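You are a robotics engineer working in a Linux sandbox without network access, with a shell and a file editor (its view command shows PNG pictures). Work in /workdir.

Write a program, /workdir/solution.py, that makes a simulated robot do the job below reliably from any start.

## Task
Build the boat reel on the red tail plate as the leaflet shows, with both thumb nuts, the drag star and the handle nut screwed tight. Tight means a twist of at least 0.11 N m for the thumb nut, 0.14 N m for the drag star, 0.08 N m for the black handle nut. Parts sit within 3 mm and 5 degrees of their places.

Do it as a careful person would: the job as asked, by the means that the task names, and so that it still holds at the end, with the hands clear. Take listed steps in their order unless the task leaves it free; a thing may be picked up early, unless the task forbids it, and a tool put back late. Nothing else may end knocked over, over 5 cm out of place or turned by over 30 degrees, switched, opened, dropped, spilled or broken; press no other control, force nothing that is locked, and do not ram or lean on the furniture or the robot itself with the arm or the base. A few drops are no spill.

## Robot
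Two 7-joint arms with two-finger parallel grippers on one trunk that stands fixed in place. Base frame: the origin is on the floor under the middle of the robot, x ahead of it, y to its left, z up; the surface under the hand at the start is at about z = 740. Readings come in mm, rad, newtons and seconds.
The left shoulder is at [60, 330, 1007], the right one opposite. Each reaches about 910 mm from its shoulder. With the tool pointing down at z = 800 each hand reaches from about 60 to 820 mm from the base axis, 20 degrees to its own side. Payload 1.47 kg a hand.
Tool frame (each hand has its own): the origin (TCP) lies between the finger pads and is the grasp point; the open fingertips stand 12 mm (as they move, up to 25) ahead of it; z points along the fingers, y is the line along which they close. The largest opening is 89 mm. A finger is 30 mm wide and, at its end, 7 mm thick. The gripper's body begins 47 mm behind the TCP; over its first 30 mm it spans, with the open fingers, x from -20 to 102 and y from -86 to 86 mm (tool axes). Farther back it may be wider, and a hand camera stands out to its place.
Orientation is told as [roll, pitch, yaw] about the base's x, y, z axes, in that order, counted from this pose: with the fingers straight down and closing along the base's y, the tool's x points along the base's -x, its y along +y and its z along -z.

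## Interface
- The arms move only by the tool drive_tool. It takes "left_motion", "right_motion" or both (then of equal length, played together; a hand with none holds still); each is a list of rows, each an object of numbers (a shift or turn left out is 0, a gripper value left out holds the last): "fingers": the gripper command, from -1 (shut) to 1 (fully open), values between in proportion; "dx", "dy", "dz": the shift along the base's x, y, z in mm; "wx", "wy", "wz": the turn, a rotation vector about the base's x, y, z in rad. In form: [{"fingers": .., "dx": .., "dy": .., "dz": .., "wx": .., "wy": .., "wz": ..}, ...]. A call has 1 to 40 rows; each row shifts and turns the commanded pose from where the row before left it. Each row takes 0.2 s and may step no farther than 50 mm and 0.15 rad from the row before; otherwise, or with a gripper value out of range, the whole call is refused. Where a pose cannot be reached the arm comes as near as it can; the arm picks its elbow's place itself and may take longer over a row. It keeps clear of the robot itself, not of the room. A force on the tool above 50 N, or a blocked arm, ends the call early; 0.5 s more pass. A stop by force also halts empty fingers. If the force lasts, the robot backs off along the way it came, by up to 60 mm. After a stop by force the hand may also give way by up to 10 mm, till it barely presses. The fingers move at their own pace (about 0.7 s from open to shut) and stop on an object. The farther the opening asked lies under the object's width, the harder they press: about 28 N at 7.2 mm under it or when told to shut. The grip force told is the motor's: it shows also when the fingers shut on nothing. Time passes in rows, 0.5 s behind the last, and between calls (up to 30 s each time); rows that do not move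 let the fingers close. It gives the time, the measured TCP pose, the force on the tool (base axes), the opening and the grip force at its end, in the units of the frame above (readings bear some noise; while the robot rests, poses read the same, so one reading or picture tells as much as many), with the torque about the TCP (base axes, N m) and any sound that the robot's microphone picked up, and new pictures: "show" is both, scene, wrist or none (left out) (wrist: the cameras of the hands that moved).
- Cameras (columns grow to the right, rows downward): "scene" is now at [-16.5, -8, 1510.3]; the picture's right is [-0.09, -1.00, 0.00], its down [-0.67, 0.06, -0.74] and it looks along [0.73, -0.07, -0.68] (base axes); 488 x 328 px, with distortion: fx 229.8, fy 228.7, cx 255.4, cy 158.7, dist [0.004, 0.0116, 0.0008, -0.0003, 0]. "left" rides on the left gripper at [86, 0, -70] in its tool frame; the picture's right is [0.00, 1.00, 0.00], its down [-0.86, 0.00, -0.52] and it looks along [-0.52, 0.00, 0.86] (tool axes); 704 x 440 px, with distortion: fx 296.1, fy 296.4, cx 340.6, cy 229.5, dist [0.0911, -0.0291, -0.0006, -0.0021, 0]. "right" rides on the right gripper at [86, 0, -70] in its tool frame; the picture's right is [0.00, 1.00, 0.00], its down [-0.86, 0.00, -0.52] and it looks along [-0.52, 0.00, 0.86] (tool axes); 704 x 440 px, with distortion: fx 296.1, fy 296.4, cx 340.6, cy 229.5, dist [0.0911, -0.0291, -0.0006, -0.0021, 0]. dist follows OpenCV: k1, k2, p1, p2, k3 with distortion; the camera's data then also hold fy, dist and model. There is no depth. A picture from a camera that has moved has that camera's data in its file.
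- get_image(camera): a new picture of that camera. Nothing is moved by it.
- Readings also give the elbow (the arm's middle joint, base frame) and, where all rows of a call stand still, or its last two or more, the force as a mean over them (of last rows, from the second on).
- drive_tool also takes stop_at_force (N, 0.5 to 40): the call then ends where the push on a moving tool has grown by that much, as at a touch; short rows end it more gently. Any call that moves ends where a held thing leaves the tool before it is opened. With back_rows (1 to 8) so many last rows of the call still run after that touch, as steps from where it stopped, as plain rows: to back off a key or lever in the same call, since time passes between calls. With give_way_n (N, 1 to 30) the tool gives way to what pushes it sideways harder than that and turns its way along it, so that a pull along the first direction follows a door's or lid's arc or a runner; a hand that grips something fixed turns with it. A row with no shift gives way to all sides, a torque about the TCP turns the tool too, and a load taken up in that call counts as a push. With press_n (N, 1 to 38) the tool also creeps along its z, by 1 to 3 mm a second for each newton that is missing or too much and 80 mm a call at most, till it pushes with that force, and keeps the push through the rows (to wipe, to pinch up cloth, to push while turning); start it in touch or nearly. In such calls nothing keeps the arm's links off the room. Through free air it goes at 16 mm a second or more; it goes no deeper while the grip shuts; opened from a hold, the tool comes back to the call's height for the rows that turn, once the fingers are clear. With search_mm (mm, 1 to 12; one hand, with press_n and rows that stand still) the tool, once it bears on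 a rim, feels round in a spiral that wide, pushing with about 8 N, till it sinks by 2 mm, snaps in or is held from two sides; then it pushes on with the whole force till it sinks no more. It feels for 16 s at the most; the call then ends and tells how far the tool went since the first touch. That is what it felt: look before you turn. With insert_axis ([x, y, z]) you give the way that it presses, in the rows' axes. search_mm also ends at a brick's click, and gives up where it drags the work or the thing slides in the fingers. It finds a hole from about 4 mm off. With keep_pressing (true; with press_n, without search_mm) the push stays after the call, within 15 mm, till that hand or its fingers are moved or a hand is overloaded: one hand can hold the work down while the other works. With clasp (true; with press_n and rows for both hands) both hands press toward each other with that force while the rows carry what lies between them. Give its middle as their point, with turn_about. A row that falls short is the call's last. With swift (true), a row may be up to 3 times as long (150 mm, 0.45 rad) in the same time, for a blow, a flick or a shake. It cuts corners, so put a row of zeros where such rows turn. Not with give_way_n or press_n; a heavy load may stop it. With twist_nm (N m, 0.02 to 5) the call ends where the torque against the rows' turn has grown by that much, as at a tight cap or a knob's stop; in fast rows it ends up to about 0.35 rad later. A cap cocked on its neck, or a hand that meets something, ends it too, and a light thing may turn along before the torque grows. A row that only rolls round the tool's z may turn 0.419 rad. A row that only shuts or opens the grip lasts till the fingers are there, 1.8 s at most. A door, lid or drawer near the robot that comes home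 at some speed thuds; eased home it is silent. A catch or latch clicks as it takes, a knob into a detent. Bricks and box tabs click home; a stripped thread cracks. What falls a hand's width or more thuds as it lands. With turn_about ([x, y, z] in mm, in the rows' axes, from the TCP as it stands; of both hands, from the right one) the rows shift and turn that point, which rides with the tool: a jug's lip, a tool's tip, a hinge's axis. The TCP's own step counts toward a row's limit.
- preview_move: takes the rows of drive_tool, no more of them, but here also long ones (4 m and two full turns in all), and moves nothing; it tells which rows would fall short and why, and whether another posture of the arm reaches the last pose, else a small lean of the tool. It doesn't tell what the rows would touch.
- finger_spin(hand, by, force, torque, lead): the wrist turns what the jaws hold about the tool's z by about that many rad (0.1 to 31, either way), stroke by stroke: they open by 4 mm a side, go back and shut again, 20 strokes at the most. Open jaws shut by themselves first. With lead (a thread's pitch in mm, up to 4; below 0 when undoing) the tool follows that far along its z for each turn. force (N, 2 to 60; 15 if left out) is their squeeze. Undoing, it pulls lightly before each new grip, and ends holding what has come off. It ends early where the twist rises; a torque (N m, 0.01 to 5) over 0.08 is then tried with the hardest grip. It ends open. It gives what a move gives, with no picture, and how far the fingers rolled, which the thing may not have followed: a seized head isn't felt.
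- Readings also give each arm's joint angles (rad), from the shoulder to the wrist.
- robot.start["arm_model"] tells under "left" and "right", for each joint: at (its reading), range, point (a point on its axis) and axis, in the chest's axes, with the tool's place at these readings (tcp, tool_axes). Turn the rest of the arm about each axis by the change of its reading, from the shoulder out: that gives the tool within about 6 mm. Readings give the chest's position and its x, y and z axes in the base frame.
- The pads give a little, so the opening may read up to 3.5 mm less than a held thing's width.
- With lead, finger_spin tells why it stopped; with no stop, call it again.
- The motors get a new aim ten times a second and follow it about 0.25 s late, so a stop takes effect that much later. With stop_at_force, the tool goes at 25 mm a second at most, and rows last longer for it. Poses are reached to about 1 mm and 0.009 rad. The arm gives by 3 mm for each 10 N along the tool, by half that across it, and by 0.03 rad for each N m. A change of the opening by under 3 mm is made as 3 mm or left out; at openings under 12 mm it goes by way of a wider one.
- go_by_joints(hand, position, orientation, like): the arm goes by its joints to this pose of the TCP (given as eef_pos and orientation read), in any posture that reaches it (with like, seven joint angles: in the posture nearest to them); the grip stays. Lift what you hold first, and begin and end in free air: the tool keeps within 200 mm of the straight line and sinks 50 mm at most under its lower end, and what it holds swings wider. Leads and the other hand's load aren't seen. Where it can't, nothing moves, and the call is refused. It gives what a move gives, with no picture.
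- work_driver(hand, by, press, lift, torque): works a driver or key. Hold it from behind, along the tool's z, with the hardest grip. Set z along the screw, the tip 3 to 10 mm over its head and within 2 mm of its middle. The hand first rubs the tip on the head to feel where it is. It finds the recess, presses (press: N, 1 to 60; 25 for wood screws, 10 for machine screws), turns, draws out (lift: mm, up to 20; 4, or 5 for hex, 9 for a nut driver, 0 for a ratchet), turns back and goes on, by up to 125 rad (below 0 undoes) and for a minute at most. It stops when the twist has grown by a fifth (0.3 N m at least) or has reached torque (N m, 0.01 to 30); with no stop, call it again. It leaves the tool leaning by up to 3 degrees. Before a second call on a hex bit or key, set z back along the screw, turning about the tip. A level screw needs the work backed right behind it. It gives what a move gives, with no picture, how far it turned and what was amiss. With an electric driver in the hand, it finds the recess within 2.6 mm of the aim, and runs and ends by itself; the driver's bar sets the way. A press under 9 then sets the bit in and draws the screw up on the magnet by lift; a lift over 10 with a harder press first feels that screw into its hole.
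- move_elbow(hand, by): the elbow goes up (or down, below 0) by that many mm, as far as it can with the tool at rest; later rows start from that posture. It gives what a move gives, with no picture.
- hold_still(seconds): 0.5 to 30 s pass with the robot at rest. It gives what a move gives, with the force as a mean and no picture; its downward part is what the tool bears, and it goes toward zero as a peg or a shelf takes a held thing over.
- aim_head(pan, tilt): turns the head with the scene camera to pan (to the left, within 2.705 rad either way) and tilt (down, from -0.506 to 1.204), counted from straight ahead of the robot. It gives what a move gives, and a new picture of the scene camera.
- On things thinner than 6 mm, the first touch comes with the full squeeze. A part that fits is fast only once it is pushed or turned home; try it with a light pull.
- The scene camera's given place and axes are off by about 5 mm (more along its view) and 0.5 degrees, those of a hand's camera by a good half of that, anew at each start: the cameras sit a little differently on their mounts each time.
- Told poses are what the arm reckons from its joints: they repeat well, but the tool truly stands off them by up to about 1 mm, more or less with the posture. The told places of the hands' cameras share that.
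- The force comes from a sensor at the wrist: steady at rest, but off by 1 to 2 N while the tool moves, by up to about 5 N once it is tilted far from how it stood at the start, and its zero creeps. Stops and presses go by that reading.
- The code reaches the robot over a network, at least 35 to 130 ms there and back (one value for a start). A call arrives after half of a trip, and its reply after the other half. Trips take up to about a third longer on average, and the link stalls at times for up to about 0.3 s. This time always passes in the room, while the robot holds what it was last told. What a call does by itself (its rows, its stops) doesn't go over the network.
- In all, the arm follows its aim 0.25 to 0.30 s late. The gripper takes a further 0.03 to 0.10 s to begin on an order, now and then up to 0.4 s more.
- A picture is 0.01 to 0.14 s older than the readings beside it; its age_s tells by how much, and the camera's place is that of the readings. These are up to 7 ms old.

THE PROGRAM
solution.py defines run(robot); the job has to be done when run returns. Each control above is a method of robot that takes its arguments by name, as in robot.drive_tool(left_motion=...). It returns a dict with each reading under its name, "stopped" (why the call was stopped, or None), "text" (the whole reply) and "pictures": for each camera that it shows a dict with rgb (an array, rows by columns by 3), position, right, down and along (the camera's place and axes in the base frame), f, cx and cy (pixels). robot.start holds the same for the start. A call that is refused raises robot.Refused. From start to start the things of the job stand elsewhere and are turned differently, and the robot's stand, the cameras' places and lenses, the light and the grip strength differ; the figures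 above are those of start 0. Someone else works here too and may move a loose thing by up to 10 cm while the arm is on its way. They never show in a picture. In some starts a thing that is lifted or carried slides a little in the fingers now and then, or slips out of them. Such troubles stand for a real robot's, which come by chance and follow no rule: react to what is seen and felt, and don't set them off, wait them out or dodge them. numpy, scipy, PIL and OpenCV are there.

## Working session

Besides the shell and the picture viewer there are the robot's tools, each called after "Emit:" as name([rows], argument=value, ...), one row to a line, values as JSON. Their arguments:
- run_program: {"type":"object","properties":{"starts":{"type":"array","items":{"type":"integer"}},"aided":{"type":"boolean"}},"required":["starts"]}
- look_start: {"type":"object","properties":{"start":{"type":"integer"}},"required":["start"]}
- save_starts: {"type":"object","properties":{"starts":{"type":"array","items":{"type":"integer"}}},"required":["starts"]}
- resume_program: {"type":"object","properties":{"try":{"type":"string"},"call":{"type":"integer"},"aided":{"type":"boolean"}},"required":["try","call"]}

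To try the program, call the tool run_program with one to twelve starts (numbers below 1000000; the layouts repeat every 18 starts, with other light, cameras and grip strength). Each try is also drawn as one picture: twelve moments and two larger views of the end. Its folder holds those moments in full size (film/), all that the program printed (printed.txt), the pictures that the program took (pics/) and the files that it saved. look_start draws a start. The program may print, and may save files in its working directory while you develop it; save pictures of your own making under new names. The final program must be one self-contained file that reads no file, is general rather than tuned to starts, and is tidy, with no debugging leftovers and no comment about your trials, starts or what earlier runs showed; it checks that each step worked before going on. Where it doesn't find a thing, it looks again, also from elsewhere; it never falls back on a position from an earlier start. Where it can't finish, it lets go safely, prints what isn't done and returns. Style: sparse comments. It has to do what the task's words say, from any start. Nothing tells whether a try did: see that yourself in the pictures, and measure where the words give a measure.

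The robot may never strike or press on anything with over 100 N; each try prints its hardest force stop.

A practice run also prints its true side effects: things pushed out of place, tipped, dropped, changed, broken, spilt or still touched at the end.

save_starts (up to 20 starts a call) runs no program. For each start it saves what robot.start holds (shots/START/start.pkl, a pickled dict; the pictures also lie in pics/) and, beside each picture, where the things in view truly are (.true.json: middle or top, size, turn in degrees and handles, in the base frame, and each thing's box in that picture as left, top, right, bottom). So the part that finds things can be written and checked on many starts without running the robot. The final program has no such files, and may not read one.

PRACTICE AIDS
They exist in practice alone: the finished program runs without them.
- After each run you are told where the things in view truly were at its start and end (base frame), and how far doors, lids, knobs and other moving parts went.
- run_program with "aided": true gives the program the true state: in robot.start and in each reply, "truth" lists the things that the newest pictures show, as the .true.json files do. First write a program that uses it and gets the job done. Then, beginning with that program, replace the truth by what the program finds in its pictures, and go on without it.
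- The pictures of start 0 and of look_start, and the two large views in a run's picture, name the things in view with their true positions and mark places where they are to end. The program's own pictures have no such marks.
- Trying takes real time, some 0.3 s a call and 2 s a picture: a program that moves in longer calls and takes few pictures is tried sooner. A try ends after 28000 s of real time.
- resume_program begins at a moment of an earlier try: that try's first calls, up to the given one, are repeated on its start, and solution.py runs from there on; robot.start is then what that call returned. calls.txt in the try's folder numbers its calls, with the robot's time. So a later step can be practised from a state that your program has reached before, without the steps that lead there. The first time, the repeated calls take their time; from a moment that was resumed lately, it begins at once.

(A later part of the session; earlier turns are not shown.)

```bash
cd /workdir; cat src/e_arms.py src/f_plans.py
```

```text
# ---------------------------------------------------------------- the arms

DOWN = turn(y=pi)
EYE = np.array([86.0, 0.0, -70.0])


def tool_pose(place, lean, yaw):
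    return shift(*place) @ turn(*lean) @ turn(z=yaw) @ DOWN


def lean_and_yaw(T):
    axis = np.cross(-UP, T[:3, 2])
    lean = unit(axis) * np.arctan2(norm(axis), -T[2, 2])
    return lean, yaw_of(turn(*-lean) @ T @ DOWN)


def line(A, B, step, swing=0.1, winding=None):
    """Poses from just after A to B."""
    (lean_a, yaw_a), (lean_b, yaw_b) = lean_and_yaw(A), lean_and_yaw(B)
    yaw = wrap(yaw_b - yaw_a) if winding is None else winding
    count = int(max(norm(B[:3, 3] - A[:3, 3]) / step, (norm(lean_b - lean_a) + abs(yaw)) / swing)) + 1
    return [tool_pose(A[:3, 3] + u * (B - A)[:3, 3], lean_a + u * (lean_b - lean_a), yaw_a + u * yaw)
            for u in np.arange(1, count + 1) / count]


class Hand:
    """The room that a hand takes up between two openings, as boxes in its frame, mirrored in y."""

    def __init__(self, narrow, wide):
        a, b, tip = narrow / 2, wide / 2, tip_of(narrow)
        boxes = np.array([(-15, 15, a, b + 7, tip - 40, tip),
                          (-11, 11, a + 7, b + 13.5, tip - 42, tip - 6),
                          (-19, 19, a + 2, b + 26, tip - 58, tip - 39),
                          (-19, 19, min(a + 2, 10), min(b + 45, 86), -80, tip - 53),
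                          (-21, 21, 0, 45, -77, -47),
                          (-35, 35, 0, 52, -150, -77),
                          (-58, 0, 0, 19, -150, -76),
                          (0, 112, 0, 22, -130, -50),
                          (-55, 55, 0, 55, -300, -150)])
        spans = boxes.reshape(-1, 3, 2).transpose(1, 0, 2).astype(np.float32)
        self.middles, self.halves = spans.mean(2, keepdims=True), np.diff(spans) / 2
        self.corners = np.array([(x, s * y, z) for box in boxes for s in (-1, 1)
                                 for x, y, z in itertools.product(*box.reshape(3, 2))])

    def gap(self, points):
        """The least gap, up to 15 mm, to points given as rows of x, y and z."""
        x, y, z = points.astype(np.float32)
        y = abs(y)
        near = (y < 100) & (z < 40) & (abs(x - 27) < 100)
        outside = np.maximum(abs(np.array([x[near], y[near], z[near]])[:, None] - self.middles) - self.halves, 0)
        return np.sqrt(np.square(outside).sum(0).min(initial=225))


class Arm:
    def __init__(self, name, reply):
        self.name, self.side = name, 1 if name == "left" else -1
        self.shoulder = np.array([60, 330 * self.side, 1007])
        self.home = tool_pose((540, 460 * self.side, 980), np.zeros(3), pi)
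        self.camera = Camera(reply["pictures"][name])
        self.read(reply)
        self.aim, self.held, self.grip = self.tool, None, None

    def read(self, reply):
        axes = Rotation.from_euler("xyz", reply[self.name + "_orientation"]).as_matrix()
        self.tool = pose(reply[self.name + "_eef_pos"], axes) @ DOWN
        self.opening = reply[self.name + "_gripper_width"]
        self.force = np.array(reply[self.name + "_wrist_force"])
        self.joints = np.array(reply[self.name + "_joint angles"])

    def trim(self):
        """Corrects the aim by where the free hand stands."""
        error = twist_of(inv(self.aim) @ self.tool)
        self.aim = self.aim @ from_twist(error * (1 if norm(error[:3]) > 2 or norm(error[3:]) > 0.015 else 0.35))

    def wrist(self, T):
        """For poses of the tool: the wrist's middle, the forearm's direction and that from the wrist to the tool."""
        along = T[..., :3, 2]
        flange = T[..., :3, 3] - 247 * along
        forearm = unit(flange - self.shoulder)
        for _ in range(2):
            offset = unit(forearm - along * (forearm * along).sum(-1, keepdims=True))
            middle = flange - 76 * offset
            span = norm(middle - self.shoulder, axis=-1, keepdims=True)
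            straight = (middle - self.shoulder) / span
            cosine = np.clip((span ** 2 + 352 ** 2 - 297 ** 2) / (2 * 352 * span), -1, 1)
            forearm = straight * cosine - unit(UP - straight * straight[..., 2:]) * np.sqrt(1 - cosine ** 2)
        return middle, forearm, offset

    def posture(self, T):
        """For poses of the tool: how far the wrist is from the shoulder, its roll and its bend."""
        middle, forearm, offset = self.wrist(T)
        roll = np.arctan2((forearm * T[..., :3, 1]).sum(-1), (forearm * T[..., :3, 0]).sum(-1))
        outward = (offset * unit((middle - self.shoulder) * [1, 1, 0])).sum(-1)
        bend = np.arccos(np.clip((forearm * T[..., :3, 2]).sum(-1), -1, 1)) * (outward > 0.2)
        return norm(middle - self.shoulder, axis=-1), roll, bend

    def strain(self, T):
        """A cost for poses of the tool, endless where they are out of reach."""
        span, roll, bend = self.posture(T)
        cost = ramp(span, 590, 640) ** 2 + ramp(span, 330, 220) + (roll / 2.2) ** 4 + 2 * ramp(bend, 0.8, 0.45)
        return np.where((span < 641) & (span > 220) & (abs(roll) < 2.3) & (bend > 0.45), cost, np.inf)

    def winding(self, goal):
        """The turn about the vertical that leads to the goal without passing the wrist's stop."""
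        yaw = lean_and_yaw(goal)[1] - lean_and_yaw(self.aim)[1]
        roll = self.posture(goal)[1] - self.side * self.joints[6]
        return roll + wrap(yaw - roll)


class Rig:
    """The robot, with both arms' readings and aims kept up to date."""

    def __init__(self, robot):
        self.robot = robot
        self.arms = [Arm(name, robot.start) for name in ("left", "right")]
        self.stopped, self.views = None, []

    def take(self, reply):
        self.stopped = reply["stopped"]
        for arm in self.arms:
            arm.read(reply)
        self.views = [View(arm.camera, reply["pictures"][arm.name], arm.tool, arm.opening)
                      for arm in self.arms if arm.name in reply["pictures"]]

    def drive(self, paths, opening=None, look=False, **options):
        """Plays the arms' paths together. Returns whether they ran to their end."""
        length = max(map(len, paths.values()))
        for first in range(0, length, 40):
            last = min(first + 40, length)
            for arm, path in paths.items():
                rows = []
                for i in range(first, last):
                    T = path[min(i, len(path) - 1)]
                    step = np.r_[T[:3, 3] - arm.aim[:3, 3], turn_of(T @ inv(arm.aim))]
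                    rows.append(dict(zip(("dx", "dy", "dz", "wx", "wy", "wz"), step.round(6).tolist())))
                    arm.aim = T
                if opening is not None:
                    rows[0]["fingers"] = float(np.clip(opening / 44.4 - 1, -1, 1))
                options[arm.name + "_motion"] = rows
            self.take(self.robot.drive_tool(show="wrist" if look and last == length else "none", **options))
            if self.stopped:
                for arm in paths:
                    arm.aim = arm.tool
                return False
        return True

    def fly(self, paths, opening=None, look=False):
        """Plays paths through free air."""
        if not self.drive({arm: path + path[-1:] for arm, path in paths.items()}, opening, look, swift=True):
            return False
        for arm in paths:
            arm.trim()
        return True

    def slide(self, arm, goal, step, force=None, **options):
        """Goes straight to the goal, or till the tool meets this force."""
        if force:
            options["stop_at_force"] = force
        return self.drive({arm: line(arm.aim, goal, step)}, **options)

    def fingers(self, arm, opening):
        self.drive({arm: [arm.aim]}, opening)

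    def unwind(self, arm):
        """Brings an arm home in its usual posture."""
        try:
            self.take(self.robot.go_by_joints(hand=arm.name, position=arm.home[:3, 3].tolist(), orientation=[0, 0, pi],
                                              like=[-0.23, 0.2, 0, 1.8, 0, 1.2, -0.2]))
            arm.aim = arm.tool
        except self.robot.Refused:
            self.fly({arm: line(arm.aim, arm.home, 50, 0.3, arm.winding(arm.home))})

# ---------------------------------------------------------------- planning

BACK = 55.0     # how far a hand stands back along its fingers before a grasp and after a release
SPARE = 9.0     # how much wider than a part the fingers open


class Room:
    """What a hand must keep clear of: the table, the slabs on it and the points of all other things."""

    def __init__(self, slabs, things):
        self.heights = np.zeros((1600, 1300), np.uint8)
        for shape, T in slabs:
            outline = apply(T, shape.prisms[0].corners)[:, :2] + [0, 800]
            cv2.fillConvexPoly(self.heights, cv2.convexHull(np.rint(outline).astype(np.int32)), int(BOARD))
        cloud = np.concatenate([apply(T, shape.edges[:, 0]) for shape, T in slabs]
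                               + [apply(T, shape.cloud) for shape, T in things])
        self.cloud = cloud[np.argsort(cloud[:, 2])]

    def near(self, point, radius):
        room = copy.copy(self)
        room.cloud = self.cloud[norm(self.cloud[:, :2] - point[:2], axis=1) < radius]
        return room

    def above_ground(self, points):
        u, v = np.clip(points[..., 0], 0, 1299).astype(int), np.clip(points[..., 1] + 800, 0, 1599).astype(int)
        return (points[..., 2] - TABLE - self.heights[v, u]).min(-1)

    def gap(self, arm, T, hand):
        corners = apply(T, hand.corners)
        gap = self.above_ground(corners)
        points = self.cloud[np.searchsorted(self.cloud[:, 2], corners[:, 2].min() - 15):]
        if T[2, 2] > -0.9:
            wrist = arm.wrist(T)[0]
            gap = min(gap, wrist[2] - TABLE - 85, norm(points - wrist, axis=1).min(initial=99) - 70)
        return min(gap, hand.gap(T[:3, :3].T @ (points - T[:3, 3]).T)) if gap > 0 else gap

    def gap_to(self, shape, T):
        """The gap to the box round a carried shape."""
        corners = apply(T, shape.corners)
        points = apply(inv(T), self.cloud[np.searchsorted(self.cloud[:, 2], corners[:, 2].min() - 15):])
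        outside = np.maximum(abs(points - shape.centre) - np.ptp(shape.corners, axis=0) / 2, 0)
        return min(self.above_ground(corners), norm(outside, axis=1).min(initial=99))


def route(arm, goal, room, opening):
    """A clear path that rises, crosses and sinks to the goal; None if there is none."""
    hand, yaw = Hand(min(opening, arm.opening), max(opening, arm.opening)), arm.winding(goal)
    step, swing = (40, 0.2) if arm.held else (55, 0.3)

    def clear(poses, margin, load):
        span, _, bend = arm.posture(np.array(poses))
        return (span < 646).all() and (bend > 0.25).all() and all(
            room.gap(arm, T, hand) > margin and (not load or room.gap_to(load.shape, T @ arm.grip) > margin)
            for T in poses[::-1])

    def lowest(T):
        load = [apply(T @ arm.grip, arm.held.shape.corners)] if arm.held else []
        return np.concatenate([apply(T, hand.corners), *load])[:, 2].min()

    rises = (0, 15, 35, 60, 100, 150)
    for margin, low in ((12, norm((goal - arm.aim)[:2, 3]) > 20), (5, False)):
        for first, last, detour in sorted(itertools.product(rises, rises, (0, 70, 150)), key=sum):
            A, B = shift(z=first) @ arm.aim, shift(z=last) @ goal
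            middle = shift(x=-detour) @ line(A, B, 2, 0.02, yaw)[len(line(A, B, 2, 0.02, yaw)) // 2]
            half = yaw / 2 + wrap(lean_and_yaw(middle)[1] - lean_and_yaw(A)[1] - yaw / 2)
            legs = [(A, middle, half), (middle, B, yaw - half)] if detour else [(A, B, yaw)]
            if low and min(lowest(A), lowest(B)) < TABLE + 62:
                continue
            if (clear([A, B], margin, arm.held) and clear(line(B, goal, 15), 0.3, None)
                    and clear([T for P, Q, a in legs for T in line(P, Q, 15, 0.1, a)], margin, arm.held)):
                path = [T for P, Q, a in legs for T in line(P, Q, step, swing, a)]
                return ((line(arm.aim, A, step) + [A] if first else []) + path
                        + ([B] + line(B, goal, step) if last else []))
    return None


def viewpoint(arms, point, distance, room, things, eyes, rng):
    """An arm and a pose from which its camera sees the point well, and not from where these eyes did."""
    count = 3000
    axes = attitudes(count, 0.75, rng) @ DOWN[:3, :3]
    pitch, aside = rng.uniform(0.1, 0.7, count), rng.normal(size=count) * 0.2
    sight = unit(np.c_[-np.sin(pitch), aside, np.cos(pitch)])
    away = rng.uniform(distance, distance + 110, count)
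    tools = np.tile(np.eye(4), (count, 1, 1))
    tools[:, :3, :3] = axes
    tools[:, :3, 3] = point - np.einsum("nij,nj->ni", axes, EYE + sight * away[:, None])
    sight = np.einsum("nij,nj->ni", axes, sight)
    cost = (away - distance) / 50 + 2 * abs(aside) + 2 * abs(np.arccos(-sight[:, 2]) - 0.6) + 3 * (1 + axes[:, 2, 2])
    cost += sum(4 * ramp(norm(sight - unit(point - eye), axis=1), 0.9, 0) for eye in eyes)
    options = [(c, arm, i) for arm, extra in arms for i, c in enumerate(
        cost + extra + arm.strain(tools) + 0.15 * abs(arm.posture(tools)[1] - arm.side * arm.joints[6])) if c < np.inf]
    best, hand = (np.inf, None, None), Hand(89, 89)
    for cost, arm, i in sorted(options, key=lambda option: option[0])[:600]:
        if cost < best[0] and room.gap(arm, tools[i], hand) > 14:
            eye = apply(tools[i], EYE)
            rays = point + 8 * DIRECTIONS[::12] - eye
            for shape, T in things:
                cost += 4 * (shape.cast(T, eye, rays)[0] < (0.95 if PINE in shape.colours else 9)).mean()
            best = min(best, (cost, arm, tools[i]), key=lambda option: option[0])
    return best[1:]


def holds(part, pitches, slack=12):
    """The tool's poses about a part's grip line, with that line within slack of the pads' middle, and their costs."""
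    low, high = part.grip[2:]
    heights = np.arange(low - 12, high + 12, 1 if high - low < 15 else 2.5)
    pitch, aside, height = (a.ravel() for a in np.meshgrid(pitches, np.arange(-21, 22, 3), heights))
    z = np.linspace(low, high, 30) - height[:, None]
    sine, cosine = np.sin(pitch)[:, None], np.cos(pitch)[:, None]
    across, deep = -aside[:, None] * cosine - z * sine, -aside[:, None] * sine + z * cosine
    covered = (abs(across) <= slack) & (deep > 0.3) & (deep < 36)
    length, wanted = covered.mean(1) * (high - low), min(high - low, 14)
    middle = (across * covered).sum(1) / np.maximum(covered.sum(1), 1)
    shallow = ramp((deep * covered).max(1), 5, 1)
    cost = 5 * ramp(length, wanted, 0) ** 2 - 0.02 * length + (middle / 10) ** 2 + shallow
    good = length > 0.38 * wanted
    tools = np.tile(np.eye(4), (good.sum(), 1, 1))
    tools[:, :3, :3] = Rotation.from_rotvec(pitch[good, None] * [0, 1, 0]).as_matrix()
    tools[:, 0, 3], tools[:, 2, 3] = aside[good], height[good]
    return tools @ DOWN @ shift(z=-tip_of(part.width)), cost[good], pitch[good]


def tightness(gap):
    return 3 * ramp(gap, 3.5, 0) ** 2 if gap > 0.6 else np.inf


def way_cost(arm, T, room, hand, back=True):
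    """The cost of the hand's gaps in this pose and on the way back along its fingers."""
    cost = tightness(room.gap(arm, T, hand))
    for distance in (BACK / 2, BACK) * back:
        if cost < np.inf:
            cost = max(cost, tightness(room.gap(arm, T @ shift(z=-distance), hand)))
    return cost


class Plan:
    """The grasp is the tool's pose in the part's frame; the goal is the part's pose at its release."""

    def __init__(self, cost, arm, start, grasp, goal, parks):
        self.cost, self.arm, self.start, self.grasp, self.goal, self.parks = cost, arm, start, grasp, goal, parks


def yaws(count):
    return np.array([turn(z=2 * pi * k / count) for k in range(count)])


def to_seat(part, seat, room, arm, start, grasp, limit):
    """The cheapest way to seat a part that is held so: cost and goal."""
    hand, rise = Hand(part.width, part.width + SPARE), shift(z=part.tip - part.seat[2, 3] + 8)
    goals = seat[None] if part.spins == 1 else seat @ yaws(24)
    strokes = [turn(z=-a) for a in ((0, 0.8, 1.6) if part.thread else (0,))]
    tools = goals @ grasp
    strain = np.max([arm.strain(P) for P in (rise @ tools, tools @ shift(z=-BACK * (not part.thread)),
                                             *[goals @ S @ grasp for S in strokes])], axis=0)
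    drops = [d for d in (0, 3, 7, 12, 20) if d == 0 or not part.thread and d < rise[2, 3] - 20]
    best = limit, None
    for i, drop in sorted(itertools.product(range(len(goals)), drops), key=lambda o: strain[o[0]] + o[1] / 4):
        cost, goal = strain[i] + drop / 4, shift(z=drop) @ goals[i]
        if cost >= best[0] - 0.1:
            break
        for S in strokes:
            if cost < best[0]:
                cost += way_cost(arm, goal @ S @ grasp, room, hand, not part.thread) / len(strokes)
        if cost < best[0]:
            best = cost, goal
    return best


def to_table(part, spot, room, arm, start, grasp, limit=np.inf):
    """The cheapest way to set a part down that is held so, upright if it can be: cost and goal."""
    hand, shape = Hand(part.width, part.width + SPARE), part.shape
    pivot = apply(grasp, (0, 1, 0)) - grasp[:3, 3]
    rests = [(a / 20, a) for a in (0, 10, 20, 30) if a <= part.settles]
    if tilt_of(start) > 2.2:
        rests += [(5, 90), (6, 102), (7.5, 112)]
    elif tilt_of(start) > 1:
        rests += [(12, 90), (14, 78)]
    best = limit, None
    for (extra, angle), sign in itertools.product(rests, (1, -1)):
        T = turn(*sign * np.radians(angle) * pivot)
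        if (T @ grasp)[2, 2] > -0.45 or angle == 0 and sign < 0:
            continue
        T = shift(*-apply(T, shape.centre)[:2], -apply(T, shape.corners)[:, 2].min()) @ T
        drop = max(0, 1.5 - apply(T @ grasp, hand.corners)[:, 2].min())
        goals = shift(*spot[:2], TABLE + drop) @ yaws(16) @ T
        costs = extra + (drop / 3) ** 2 + arm.strain(goals @ grasp) + arm.strain(shift(z=60) @ goals @ grasp)
        for i in np.argsort(costs)[:5] if drop < 7 else ():
            if costs[i] < best[0] and way_cost(arm, goals[i] @ grasp, room, hand) < np.inf:
                best = costs[i], goals[i]
    return best


def plan_move(part, arms, room, destination, pitches, shunned, limit):
    """The cheapest grasp that suits both where the part lies and one of the destination's goals."""
    hand, options, known = Hand(part.width, part.width + SPARE + 3), [], {}
    local, hold_costs, pitch = holds(part, pitches)
    starts = [part.pose, part.pose @ part.flip] if part.flips and tilt_of(part.pose) > 1 else [part.pose]
    closings = np.arange(24) * pi / 12 if part.closing is None else part.closing
    for (arm, extra), start, closing in itertools.product(arms, starts, closings):
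        frame = part.grip_frame(closing)
        chosen = np.flatnonzero((start @ frame)[2, :3] @ local[:, :3, 2].T < -0.45)
        tools = start @ frame @ local[chosen]
        lean = np.arccos(-tools[:, 2, 2].clip(-1, 1))
        ground = room.above_ground(hand.corners[::2] @ tools[:, :3, :3].transpose(0, 2, 1) + tools[:, None, :3, 3])
        cost = hold_costs[chosen] + extra + 1.5 * lean + np.maximum(arm.strain(tools), arm.strain(tools @ shift(z=-BACK)))
        cost += np.where(np.isfinite(arm.strain(shift(z=35) @ tools)) & (ground > 0.6), 0, np.inf)
        cost += sum(2 * ramp(norm(tools[:, :3, 1] - T[:3, 1], axis=1), 0.6, 0) for T in shunned)
        options += [(c + 0.5 * min(abs(pitch[i]), 1), arm, start, frame, i, closing)
                    for c, i in zip(cost, chosen) if c < limit]
    around, best = room.near(part.pose[:3, 3], 300), None
    options.sort(key=lambda option: option[0])
    for cost, arm, start, frame, i, closing in options[:1500] + options[1500::1 + len(options) // 5000]:
        key = arm, i, id(start), closing * bool(part.spins)
        if cost >= limit:
            break
        if cost + known.get(key, (0,))[0] >= limit:
            continue
        grasp, left = frame @ local[i], limit - cost
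        own = apply(inv(grasp), part.shape.cloud)
        cost += tightness(hand.gap(own[(abs(own[:, 1]) > part.width / 2 + 1.2) | (own[:, 2] < -30)].T))
        if cost < limit:
            cost += way_cost(arm, start @ grasp, around, hand)
        if cost < limit:
            if key not in known:
                more, goal = destination(arm, start, grasp, left)
                known[key] = (np.inf, None) if goal is None else (more, goal @ grasp)
            if cost + known[key][0] < limit:
                limit = cost + known[key][0] - 0.15
                best = Plan(limit, arm, start, grasp, known[key][1] @ inv(grasp), False)
    return best


def plan_strokes(part, seat, arms, room):
    """How to turn a nut on its rod: the arm, the grasp, and the nut's yaws that a stroke runs from and to."""
    hand, turns = Hand(part.width, part.width + SPARE), yaws(48)
    local, costs, pitch = holds(part, np.radians(np.arange(-24, 25, 4)), 4)
    costs, best = costs + 4 * abs(pitch), (np.inf,)
    for i, (arm, extra) in itertools.product(np.argsort(costs), arms):
        if costs[i] + extra + 2.2 >= best[0]:
            continue
        tools = seat @ turns @ local[i]
        fine = np.isfinite(arm.strain(tools) + arm.strain(shift(z=9) @ tools))
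        gaps = np.zeros(48)
        for k in np.flatnonzero(fine) if fine.sum() > 7 else ():
            gaps[k] = room.gap(arm, tools[k], hand)
        for first in np.flatnonzero((gaps > 1.8) & (np.roll(gaps, 1) <= 1.8)):
            run = np.roll(gaps, -first)
            count = min(np.argmin(run > 1.8), 31)
            cost = costs[i] + extra + 45 / count + tightness(np.median(run[:count]))
            if count > 7 and cost < best[0]:
                best = cost, arm, local[i], (first + count - 1) * pi / 24, first * pi / 24
    return best[1:]
```

```bash
cd /workdir; cat dev/wrap.py dev/mk.sh dev/ed.py dev/ns.sh dev/lg.sh dev/build.py; cat /tmp/ins.py; cat /tmp/st.py; ls runs
```

```text
"""Dev wrapper: logs calls and internal steps, checkpoints the Job, supports resume."""
import sys,os,pickle,time,json,traceback,shutil
for k in ('OMP_NUM_THREADS','OPENBLAS_NUM_THREADS'): os.environ[k]='1'
sys.path.insert(0,'/workdir/dev')
import numpy as np, cv2
cv2.setNumThreads(1)
import sol
from sol import *
from rec import Rec
np.set_printoptions(precision=1,suppress=True,linewidth=220)
TN={'spool':'yellow spool','foot':'reel foot','pillar':'frame pillar','bridge plate':'bridge plate','pinion':'steel pinion','main gear':'brass main gear','drag washer':'black drag washer','spacer':'brass spacer','side cover':'red side cover','thumb nut':'thumb nut','drag star':'drag star','crank':'crank handle','handle nut':'black handle nut'}
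R=None; TRUTH=[[]]; JOB=[None]
def note(*a): R.note('#',*a)
def f(v,d=1): return ' '.join('%.*f'%(d,a) for a in np.ravel(v))
def terr(p,T):
    if T is None: return 'None'
    c=apply(T,p.shape.centre); s='[%s] t%.0f y%.0f'%(f(c),np.degrees(tilt_of(T)),np.degrees(yaw_of(T)))
    ts=[t for t in TRUTH[0] if t['name']==TN[p.name]]
    if not ts: return s
    t=min(ts,key=lambda t:norm(t['centre']-c))
    return s+' TRUE d[%s] t%d y%d z%.0f'%(f(t['centre']-c),t['tilt'],np.degrees(wrap(np.radians(t['yaw']+(0 if p.spins==5 else 90)))),t['foot_top_z'][0])
def desc(arm,T):
    l,y=lean_and_yaw(T); sp,ro,be=arm.posture(T); return '[%s ln%.0f sp%.0f ro%.1f]'%(f(T[:3,3],0),np.degrees(norm(l)),sp,ro)
def state(j):
    ix=lambda p:None if p is None else j.parts.index(p)
    d={k:v for k,v in j.__dict__.items() if k not in('robot','parts','built','planks','arms','busy','views','rng')}
    return dict(d=d,poses=[p.pose for p in j.parts],built=[ix(p) for p in j.built],planks=[T for _,T in j.planks],busy=j.busy and j.busy.name,rng=j.rng,
        arms=[dict(aim=a.aim,fix=a.camera.fix,white=a.camera.white,held=ix(a.held),grip=a.grip) for a in j.arms])
def restore(j,s):
    j.__dict__.update(s['d']); j.rng=s['rng']
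    for p,T in zip(j.parts,s['poses']): p.pose=T
    j.built=[j.parts[i] for i in s['built']]; j.planks=list(zip(PLANKS.values(),s['planks']))
    for a,t in zip(j.arms,s['arms']):
        a.aim,a.grip=t['aim'],t['grip']; a.camera.fix,a.camera.white=t['fix'],t['white']; a.held=None if t['held'] is None else j.parts[t['held']]
        if a.name==s['busy']: j.busy=a
def hook(cls,name,after=None,before=None):
    if not hasattr(cls,name): return
    g=getattr(cls,name)
    def h(*a,**k):
        b=before(*a,**k) if before else None; t=time.process_time()
        r=g(*a,**k)
        if after:
            try: after(r,b,time.process_time()-t,*a,**k)
            except Exception: note('hook error',name,traceback.format_exc())
        return r
    setattr(cls,name,h)
def ck(j,p):
    R.tag=p.name.replace(' ','_'); pickle.dump(state(j),open('ck%d.pkl'%R.n,'wb')); note('FIT',p.name,'call',R.n)
    if len(j.built)>=STOP[0]: raise Stuck('dev stop')
STOP=[99]
def take(j,reply):
    if reply.get('pictures') and 'truth' in reply: TRUTH[0]=reply['truth']
    if 'out of reach' in reply['text']: note('REACH',[f(a.joints,2) for a in j.arms if a is j.busy])
def tail_err(j):
    ts=[t for t in TRUTH[0] if t['name']=='tail plate']
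    return '[%s] y%.1f'%(f(j.tail[:3,3]),np.degrees(yaw_of(j.tail)))+(' TRUE %s y%d z%d'%(f(np.array(ts[0]['centre'][:2])+[0,6],0),ts[0]['yaw']+90,ts[0]['foot_top_z'][0]) if ts else '')
hook(Job,'fit',before=ck)
hook(Rig,'take',before=take)
hook(Job,'survey',lambda r,b,t,j:[note('SURVEY %.0fs'%t,tail_err(j),*[f(a.camera.fix*[1,1,1,1e3,1e3,1e3,1e3]) for a in j.arms])]+[note('  ',p.name,terr(p,p.pose)) for p in j.parts])
hook(Job,'inspect',lambda r,b,t,j,p:note('INSPECT %.0fs'%t,p.name,r,terr(p,p.pose)))
hook(Job,'plan',lambda P,b,t,j,p,*a:note('PLAN NONE') if not P else note('PLAN %.0fs'%t,p.name,P.arm.name,'PARK' if P.parks else '','c%.1f'%P.cost,desc(P.arm,P.start@P.grasp),desc(P.arm,P.goal@P.grasp),'goal z%.0f t%.0f'%(P.goal[2,3],np.degrees(tilt_of(P.goal))),'tipz %.1f'%apply(P.grasp,(0,0,tip_of(p.width)))[2]))
hook(Job,'pick',lambda r,b,t,j,p,P:note('PICK',r))
hook(Job,'go',lambda r,b,t,j,a,T,*x,**k:r or note('GO FAILED',desc(a,T),f(a.joints,2)))
hook(Job,'refit_grip',lambda r,b,t,j,a,*x:note('GRIP moved',f(twist_of(inv(b)@a.grip)*[1,1,1,57,57,57]),'e%.2f n%.0f'%edge_fit(a.held.shape,a.tool@a.grip,j.views),terr(a.held,a.tool@a.grip)),lambda j,a,*x:a.grip)
hook(Job,'refit_reel',lambda r,b,t,j,*x:note('REEL',tail_err(j)))
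hook(Job,'insert',lambda r,b,t,j,a,L:note('INSERT',r,a.held and 'h%.1f'%(inv(j.tail@a.held.seat)@a.tool@a.grip)[2,3]))
hook(Job,'height_on_rod',lambda r,b,t,j,p:note('HEIGHT',r,terr(p,p.pose)))
hook(Job,'screw',lambda r,b,t,j,p,*a:note('SCREWED',terr(p,p.pose)))
hook(Job,'bites',lambda r,b,t,j,a,w,o:note('BITES',r,'w%.1f'%w,o))
hook(Job,'stroke',lambda r,b,t,j,a,ax,an,st,*x,**k:note('stroke %.2f/%.2f'%(r,an),st,k.get('twist_nm',''),'STOP' if j.stopped else '',f(ax[:2]),'F',f(a.force)))
hook(sol,'plan_strokes',lambda S,b,t,p,seat,*a:note('STROKES',S and (S[0].name,'%.0f deg'%np.degrees(S[2]-S[3]),desc(S[0],seat@turn(z=S[2])@S[1]))))
def main(robot,ckpt=None,stop=99):
    global R
    shutil.copy('/workdir/dev/sol.py','sol_used.py'); STOP[0]=stop
    R=Rec(robot,int(ckpt.split('/ck')[1]) if ckpt else 0)
    if ckpt:
        R.start={**robot.start,'pictures':pickle.load(open('/workdir/shots/0/start.pkl','rb'))['pictures']}
        hook(Job,'__init__',lambda r,b,t,j,*a:restore(j,pickle.load(open('/workdir/runs/%s.pkl'%ckpt,'rb'))))
    try: sol.run(R)
    except Exception: note(traceback.format_exc()); print(traceback.format_exc()[-600:])
    note('END cpu %.0f'%time.process_time())
#!/bin/bash
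# mk.sh [args for wrap.main]
cd /workdir; python3 dev/build.py; python3 -m pyflakes dev/sol.py 2>/dev/null
printf "import sys; sys.path.insert(0,'/workdir/dev')\nimport wrap\ndef run(robot): wrap.main(robot,%s)\n" "$1" > solution.py
import glob
def sub(key,a,b):
    f=glob.glob('/workdir/src/%s_*.py'%key)[0]; s=open(f).read(); assert s.count(a)==1,(f,s.count(a),a); open(f,'w').write(s.replace(a,b))
#!/bin/bash
# ns.sh run [width] : the notes only
grep '^#' /workdir/runs/$1/log.txt | cut -c3-${2:-170}
#!/bin/bash
# lg.sh run from to : compact log
sed -n "${2:-1},${3:-9999}p" /workdir/runs/$1/log.txt | sed -E "s/\{'swift': True\}/sw/; s/'stop_at_force'/saf/; s/\"stopped in row ([0-9]+) \((left|right) hand\): the force on the tool changed.*/STOP\1/; s/'size': \[[^]]*\], //; s/'(name|centre|foot_top_z)': //g; s/-?0\.00[0-9]/0/g; s/the (left|right) tool went since the first touch/went/" | cut -c1-${4:-200}
import glob
def build(path='/workdir/dev/sol.py'):
    s='\n'.join(open(f).read() for f in sorted(glob.glob('/workdir/src/*.py')))
    open(path,'w').write(s); return s
if __name__=='__main__': build()
import sys; sys.path.insert(0,'/workdir/dev')
from rec import stream
import numpy as np, re
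import wrap
run,tag=sys.argv[1:3]; lo,hi=(int(a) for a in sys.argv[3:5]) if len(sys.argv)>3 else (0,9999)
notes={}; n=0
for l in open('runs/%s/log.txt'%run):
    if l[0]=='#': notes.setdefault(n,[]).append(l.strip())
    elif l[0].isdigit(): n=int(l.split()[0])
name=wrap.TN[tag.replace('_',' ')]
for t,r in stream(run,False):
    n=r['call'][0]
    if t!=tag or not lo<=n<=hi: continue
    kw=r['call'][2]; h='left' if 'left_motion' in kw else 'right'
    if 'stop_at_force' in kw and r[h+'_gripper_force']>5:
        p=np.array(r[h+'_eef_pos']); ts=[x for x in r['truth'] if x['name']==name]; ta=[x for x in r['truth'] if x['name']=='tail plate']
        x=min(ts,key=lambda x:np.linalg.norm(x['centre'][:2]-p[:2])) if ts else None
        print(n,'saf',kw['stop_at_force'],p.round(1),'F',r[h+'_wrist_force'],'STOP' if r['stopped'] else '',x and '%s t%d y%d z%d'%(x['centre'][:2],x['tilt'],x['yaw'],x['foot_top_z'][0]),ta and '%s y%d t%d'%(ta[0]['centre'][:2],ta[0]['yaw'],ta[0]['tilt']))
    for l in notes.get(n,[]):
        if re.match('# (GRIP|REEL|INSERT|PLAN|HEIGHT)',l): print('   ',l[2:130])
import sys,re,glob
for run in sys.argv[1:]:
  for d in sorted(glob.glob('runs/%s*'%run)):
    L=open(d+'/log.txt').read().split('\n'); out=[]; cur=None
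    for l in L:
        if l.startswith('# FIT'): cur=[l.split()[2][:5],'']; out.append(cur); picked=False
        if cur is None: continue
        if l.startswith('# PLAN NONE'): cur[1]+='N'
        elif l.startswith('# PLAN') and 'PARK' in l: cur[1]+='K'
        if l.startswith('# INSPECT') and 'False' in l: cur[1]+='?'
        if l.startswith('# PICK'): picked='True' in l; n=0; cur[1]+='' if picked else 'p'
        if l.startswith('# GO FAILED'): cur[1]+='G'
        if l.startswith('# REACH'): cur[1]+='R'
        if 'held thing left' in l: cur[1]+='S'
        if picked and 'stop_at_force' in l and not l.startswith('#'): n+=1
        if l.startswith('# INSERT'): cur[1]+=str(n)+('' if 'True' in l else '!')+' '; picked=False
        if l.startswith('# BITES False'): cur[1]+='b'
        if l.startswith('# HEIGHT None'): cur[1]+='H'
    print(d[5:],' | '.join(a[:3]+' '+b.strip() for a,b in out))
002_start1
003_start0
004_start0
005_start0
005_start2
005_start4
005_start6
006_start13
006_start9
007_start0
007_start1
007_start14
007_start15
007_start17
007_start2
007_start3
007_start4
007_start5
007_start7
007_start8
007_start9
008_start14
009_start10
010_start10
011_start10
012_start10
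013_start10
014_start10
015_start10
016_start10
017_start1
017_start10
018_start18
018_start20
018_start21
018_start22
018_start23
018_start25
018_start26
018_start27
018_start32
018_start35
```

```bash
cd /workdir; python3 /tmp/st.py 018; cat dev/hov.py; cat /tmp/b1.py | head -60
```

```text
018_start18 spo ?2 | foo 1 | pil 2 | pil 3 | bri 1 | pin 2 | mai SG0! ?6 | dra 2 | spa 2 | sid 3 | thu 1 | thu 1 | dra 2 | cra 18! 18! 10 | han 1
018_start20 spo 2 | foo KK?KKK2 | pil 2 | pil 7 | bri 1 | pin 4 | mai 2 | dra 2 | spa 2 | sid 6 | thu 1 | thu bbb6 | dra 7 R | cra 3 | han 1
018_start21 spo 2 | foo 2 | pil 2 | pil 2 | bri 1 | pin 1 | mai 2 | dra 2 | spa 2 | sid 6 | thu 1 | thu 1 | dra 9 | cra R1 | han 1
018_start22 spo 2 | foo K2 | pil 4 | pil NNN7 | bri 1 | pin 1 | mai 2 | dra 6 | spa 2 | sid 3 | thu KKSGK1 | thu 1 | dra 1 | cra 10 | han SG0! ?1
018_start23 spo 2 | foo 2 | pil 12 | pil 2 | bri 3 | pin 1 | mai 2 | dra 2 | spa 2 | sid 10 | thu 1 | thu bb6 | dra 1 | cra 2 | han 1
018_start25 spo p2 | foo 2 | pil 4 | pil 15 | bri 1 | pin 7 | mai 2 | dra 4 | spa 7 | sid 4 | thu 1 | thu b3 | dra 18! 2
018_start26 spo 2 | foo 2 | pil 6 | pil 3 | bri 1 | pin 3 G | mai 2 | dra 2 | spa SG0! ?2 | sid 3 | thu 3 | thu 1 | dra SG0! 18! 2
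018_start27 spo 2 | foo 2 | pil 2 | pil ?2 | bri 1 | pin G0! 2 G | mai 3 | dra 2 | spa 2 | sid 19! 4 | thu K1 | thu 1 | dra K9 | cra 18! 4 | han KKb2
018_start32 spo ?2 | foo 2 | pil 2 | pil 2 | bri 1 | pin 1 | mai 2 | dra 2 | spa K2 | sid 6 | thu 1 | thu 1 | dra 4 | cra 10 | han 1
018_start35 spo 2 | foo 2 | pil 2 | pil 2 | bri 1 | pin 3 | mai 2 | dra 2 | spa 2 | sid 19! 3 | thu 1 | thu 1 | dra 2 | cra 3 | han 1
import sys,glob; sys.path.insert(0,'/workdir/dev')
from data import *
import wrap
from sol import wrap as wr
PARTS=kit(); CAM={}
def cases(pat='018'):
    out=[]
    for f in sorted(glob.glob('/workdir/runs/%s*/hover.pkl'%pat)):
        for c in pickle.load(open(f,'rb')):
            p={**c['pic'],'rgb':cv2.imdecode(c['pic']['rgb'],1)}
            k=(c['run'],c['arm'])
            if k not in CAM: CAM[k]=Camera(p)
            cam=CAM[k]; cam.fix=c['fix']; cam.white=c['white']
            c['view']=View(cam,p,c['tool'],c['opening']); c['P']=P=PARTS[c['part']]
            offs=[];tails=[];ty=[];py=[];tl=[]
            for r in c['after'][3:7]:
                tool=tool_of(r,c['arm']); 
                if norm(tool[:3,3]-c['tool'][:3,3])>8: continue
                pred=apply(tool@c['grip'],P.shape.centre)
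                ts=[t for t in r['truth'] if t['name']==wrap.TN[P.name]]
                if ts:
                    t=min(ts,key=lambda t:norm(t['centre']-pred)); offs.append(t['centre']-pred); tl.append(t['tilt'])
                    py.append(np.degrees(wr(np.radians(t['yaw']+90)-yaw_of(tool@c['grip']))))
                for t in r['truth']:
                    if t['name']=='tail plate': tails.append(np.array(t['centre'][:2])+[5.9*np.sin(np.radians(-t['yaw']-90))*1,5.9]); ty.append(t['yaw']+90)
            if not offs or not tails: continue
            c['true_part']=apply(c['tool']@c['grip'],P.shape.centre)+np.mean(offs,0); c['off']=np.mean(offs,0); c['true_tail']=np.mean(tails,0); c['tail_yaw']=np.mean(ty); c['dyaw']=np.mean(py); c['tilt']=np.mean(tl)
            out.append(c)
    return out
if __name__=='__main__':
    C=cases()
    for P in PARTS:
        s=''
        for c in C:
            if c['P'] is P:
                R=turn(z=lean_and_yaw(c['tool'])[1])[:3,:3]@np.diag([-1,1,1]); o=c['off']@R
                s+='(%.1f %.1f %.1f t%.0f%s)'%(*o,c['tilt'],' y%.1f'%((c['dyaw']+90)%180-90) if P.spins==1 else '')
        print(P.name[:6],s)
import sys; sys.path.insert(0,'/workdir/dev')
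from hov import *
C=[c for c in cases() if c['P'].spins!=5 and (c['tilt']<3 or c['tilt']>170)]
def grip(c,spread,reaches=(6,3,3)):
    part=c['P']; T=c['tool']@c['grip']; closing=c['grip'][1,:3]
    frame=T@shift(*part.grip[:2],np.mean(part.grip[2:]))@turn(z=np.arctan2(-closing[0],closing[1]))
    sp=list(spread); sp[5]=sp[5] if part.spins else 1e-4
    return refine(part.shape,T,[c['view']],sp,(),reaches,frame) if spread[0] else T
def reel(c,P,spread,reaches=(5,3),rid=(SPOOL,BRIDGE,COVER)):
    if not spread[0]: return c['tail']
    B=[(PARTS[i].shape,T) for i,T in c['built']]
    back=level(TAIL,c['tail'],c['jig'][2,3]+BOARD)@inv(c['tail'])
    return refine(TAIL,back@c['tail'],[c['view']],spread,[(JIG,c['jig']),*[b for b in B if b[0] not in rid],(c['P'].shape,P)],reaches,riders=[(s,back@T) for s,T in B if s in rid])
def ev(name,gs,rs,show=False,**k):
    E=[];Y=[]
    for c in C:
        P=grip(c,gs); T=reel(c,P,rs,**k); part=c['P']
        seat=apply(part.seat,part.shape.centre)
        est=apply(P,part.shape.centre)[:2]-apply(T,seat)[:2]
        tru=c['true_part'][:2]-(c['true_tail']+apply(turn(z=np.radians(c['tail_yaw'])),seat)[:2])
        R=(turn(z=lean_and_yaw(c['tool'])[1])[:3,:3]@np.diag([-1,1,1]))[:2,:2]
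        E.append((est-tru)@R)
        if part.spins==1: Y.append(np.degrees(wr(yaw_of(P)-yaw_of(c['tool']@c['grip'])))-((c['dyaw']+90)%180-90)-(np.degrees(yaw_of(T))-c['tail_yaw']))
    E=np.array(E); n=norm(E,axis=1)
    print('%-22s mean %s sd %s rms %.2f >1.5: %d  yaw rms %.2f'%(name,E.mean(0).round(2),E.std(0).round(2),np.sqrt((n**2).mean()),(n>1.5).sum(),np.sqrt(np.mean(np.square(Y)))),flush=True)
    if show:
        for P in PARTS: print('   ',P.name[:6],*['(%.1f %.1f)'%tuple(e) for c,e in zip(C,E) if c['P'] is P])
if __name__=='__main__':
    print(len(C))
    O=[0]*6
    ev('none',O,O)
    ev('now',[1.5,.3,.7,.004,.015,.02],[1,1,.5,.001,.001,.012],True)
    ev('reel only',O,[1,1,.05,1e-4,1e-4,.012])
    ev('frozen z',[1.5,1,.05,1e-4,1e-4,.004],[1,1,.05,1e-4,1e-4,.004],True)
    ev('frozen z tighter',[.5,.3,.05,1e-4,1e-4,.002],[.5,.5,.05,1e-4,1e-4,.002])
    ev('z .15',[1,.5,.15,1e-3,1e-3,.002],[1,1,.15,1e-4,1e-4,.002])
```

```bash
cd /workdir; python3 dev/hov.py 2>&1 | cut -c1-420
```

```text
spool (1.2 1.3 -0.4 t0)(0.7 -0.1 -0.6 t0)(0.6 0.5 -1.6 t0)(-1.3 0.6 -0.2 t0)(-0.0 0.2 -1.0 t0)(0.1 -0.0 -1.3 t0)(-0.4 -0.2 -1.3 t0)(1.2 -0.7 -0.4 t0)(-0.0 -0.5 -0.6 t0)(0.2 0.4 -0.7 t0)
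foot (2.0 1.3 -0.8 t178 y0.4)(-1.0 0.7 0.5 t1 y-0.8)(1.2 0.4 -0.3 t1 y-0.5)(0.3 -0.5 2.1 t1 y0.7)(-0.4 -0.2 -0.1 t1 y-0.9)(-0.1 0.1 -0.3 t1 y-0.2)(0.9 -0.2 0.7 t1 y0.2)(-0.9 -0.2 -0.2 t1 y0.2)(0.2 -0.0 -0.1 t1 y0.5)(1.0 0.2 0.2 t1 y0.0)
pillar (-1.4 1.7 -0.3 t1)(0.5 0.4 0.1 t0)(1.5 -0.1 0.4 t1)(-0.6 -0.3 3.2 t0)(0.6 -0.3 0.5 t0)(-0.0 0.2 0.6 t0)(-0.1 -0.4 0.3 t0)(0.3 0.2 -0.1 t0)(-0.4 0.3 0.4 t0)(0.6 -0.8 -0.3 t0)
pillar (-1.1 1.4 0.1 t0)(-0.2 0.4 -0.1 t1)(0.3 -0.2 0.1 t0)(-0.1 -0.4 0.7 t1)(-0.5 -0.1 0.0 t0)(-1.4 0.5 -0.3 t6)(0.5 0.1 0.1 t0)(-0.0 0.6 0.5 t0)(-0.2 0.0 0.1 t0)(0.7 -0.6 0.4 t1)
bridge (-0.7 0.8 0.1 t1 y0.3)(-0.1 -0.3 -0.1 t0 y-0.8)(0.7 -0.9 -1.2 t0 y-0.2)(0.0 -0.2 1.1 t0 y-0.5)(-0.5 0.1 -1.5 t0 y0.3)(1.6 -0.1 -1.9 t0 y0.5)(-0.0 0.3 -1.4 t0 y1.2)(0.2 0.3 0.7 t0 y0.5)(0.3 0.2 0.8 t0 y0.8)(-0.0 -0.5 -0.5 t0 y0.7)
pinion (2.2 0.8 0.8 t0)(-0.6 -0.4 -0.6 t0)(0.3 -0.6 -0.3 t0)(-0.3 0.1 1.7 t4)(-0.2 0.1 -0.0 t0)(2.2 0.5 -1.4 t6)(0.1 -0.4 0.1 t0)(0.8 -0.5 0.2 t0)(-0.7 0.2 -0.1 t0)(0.0 0.1 0.2 t5)
main g (1.4 1.3 0.3 t1)(-1.9 0.9 0.1 t0)(-0.2 -0.3 -0.3 t0)(0.3 -0.1 -0.1 t0)(-0.1 0.1 -0.3 t0)(1.3 0.3 -0.5 t0)(-0.2 0.0 0.0 t1)(0.1 -0.9 -0.2 t0)(-0.0 -0.1 0.0 t0)(-0.6 -0.2 -2.0 t1)
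drag w (1.5 1.5 0.7 t0)(-2.1 0.5 0.4 t0)(0.5 0.4 -0.6 t0)(-0.2 0.8 2.9 t0)(-0.2 -0.1 -0.0 t0)(0.5 0.2 0.4 t0)(1.2 -0.3 0.8 t1)(1.0 -0.8 0.0 t0)(0.4 -0.2 0.4 t0)(0.1 -0.4 -0.3 t1)
spacer (-1.8 0.5 0.1 t0)(-1.4 1.5 -0.2 t0)(-1.1 0.6 -1.4 t3)(0.8 -0.2 1.3 t0)(0.4 0.1 -0.2 t1)(1.5 0.6 0.7 t0)(0.1 -0.4 0.2 t1)(0.3 -0.8 -0.5 t0)(-0.3 0.5 -0.2 t0)(1.1 0.4 0.0 t1)
side c (0.3 -0.2 0.8 t0 y-0.4)(-1.3 0.9 0.1 t0 y-0.2)(1.3 -0.7 0.5 t1 y-0.1)(-0.2 -0.2 0.0 t1 y-0.0)(0.5 -0.1 0.1 t1 y0.4)(0.7 0.4 -0.3 t1 y-0.7)(0.1 -0.0 0.9 t1 y0.0)(0.8 -1.2 0.7 t0 y-0.1)(1.1 -0.8 0.1 t1 y-0.6)(0.3 -0.6 0.2 t0 y0.5)(-0.5 0.0 -0.7 t1 y-0.1)(-0.0 -0.7 -0.0 t0 y1.2)
thumb  (-1.2 1.2 -0.4 t0)(-1.6 0.9 0.0 t0)(-1.4 0.5 -0.1 t0)(-0.3 -0.0 1.5 t0)(0.2 0.2 -0.1 t0)(0.7 -0.1 -2.0 t1)(0.7 -0.2 -0.1 t0)(-0.1 -0.5 -0.2 t0)(0.1 0.0 0.2 t0)(0.2 0.5 0.1 t0)
thumb  (-0.3 0.1 0.2 t0)(-1.2 0.9 0.3 t0)(-0.4 0.5 -1.1 t0)(-0.8 0.7 -0.1 t0)(0.2 0.2 -0.0 t0)(0.6 0.2 -0.2 t1)(0.5 0.1 -0.1 t0)(1.1 -0.7 -0.3 t0)(-1.4 -0.4 -0.4 t0)(0.6 0.5 -0.2 t0)
drag s (0.2 -0.9 -0.1 t1)(-2.1 -1.2 0.2 t1)(2.1 2.3 0.1 t2)(-0.1 3.5 1.2 t1)(-1.1 -2.0 -0.3 t1)(1.6 0.2 -0.6 t1)(0.0 0.1 -0.9 t1)(1.4 -2.4 0.1 t1)(0.4 -0.6 -0.5 t2)(2.7 2.0 -0.1 t1)(-1.9 1.4 -0.6 t1)(-2.1 -2.9 -0.2 t0)
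crank (-1.0 0.5 0.4 t1 y-0.1)(0.2 0.1 0.3 t1 y0.5)(0.1 0.1 -0.1 t1 y0.1)(-0.5 0.8 0.2 t1 y-0.7)(1.3 0.6 0.2 t1 y-0.2)(-0.2 0.2 0.2 t1 y-0.8)(0.1 0.4 0.2 t0 y0.4)(-0.1 -0.7 -0.1 t1 y0.8)(-1.4 -0.8 0.2 t1 y0.4)(-0.1 -0.1 0.3 t1 y0.9)(0.6 0.6 0.3 t0 y0.4)
handle (-0.4 -0.3 0.3 t0)(-2.0 0.9 0.1 t0)(-1.3 0.6 0.3 t0)(-0.4 -0.3 2.1 t14)(0.3 0.4 -0.2 t0)(-0.4 -0.6 0.2 t0)(0.0 -0.6 -0.2 t0)(0.9 -0.7 0.1 t1)
```

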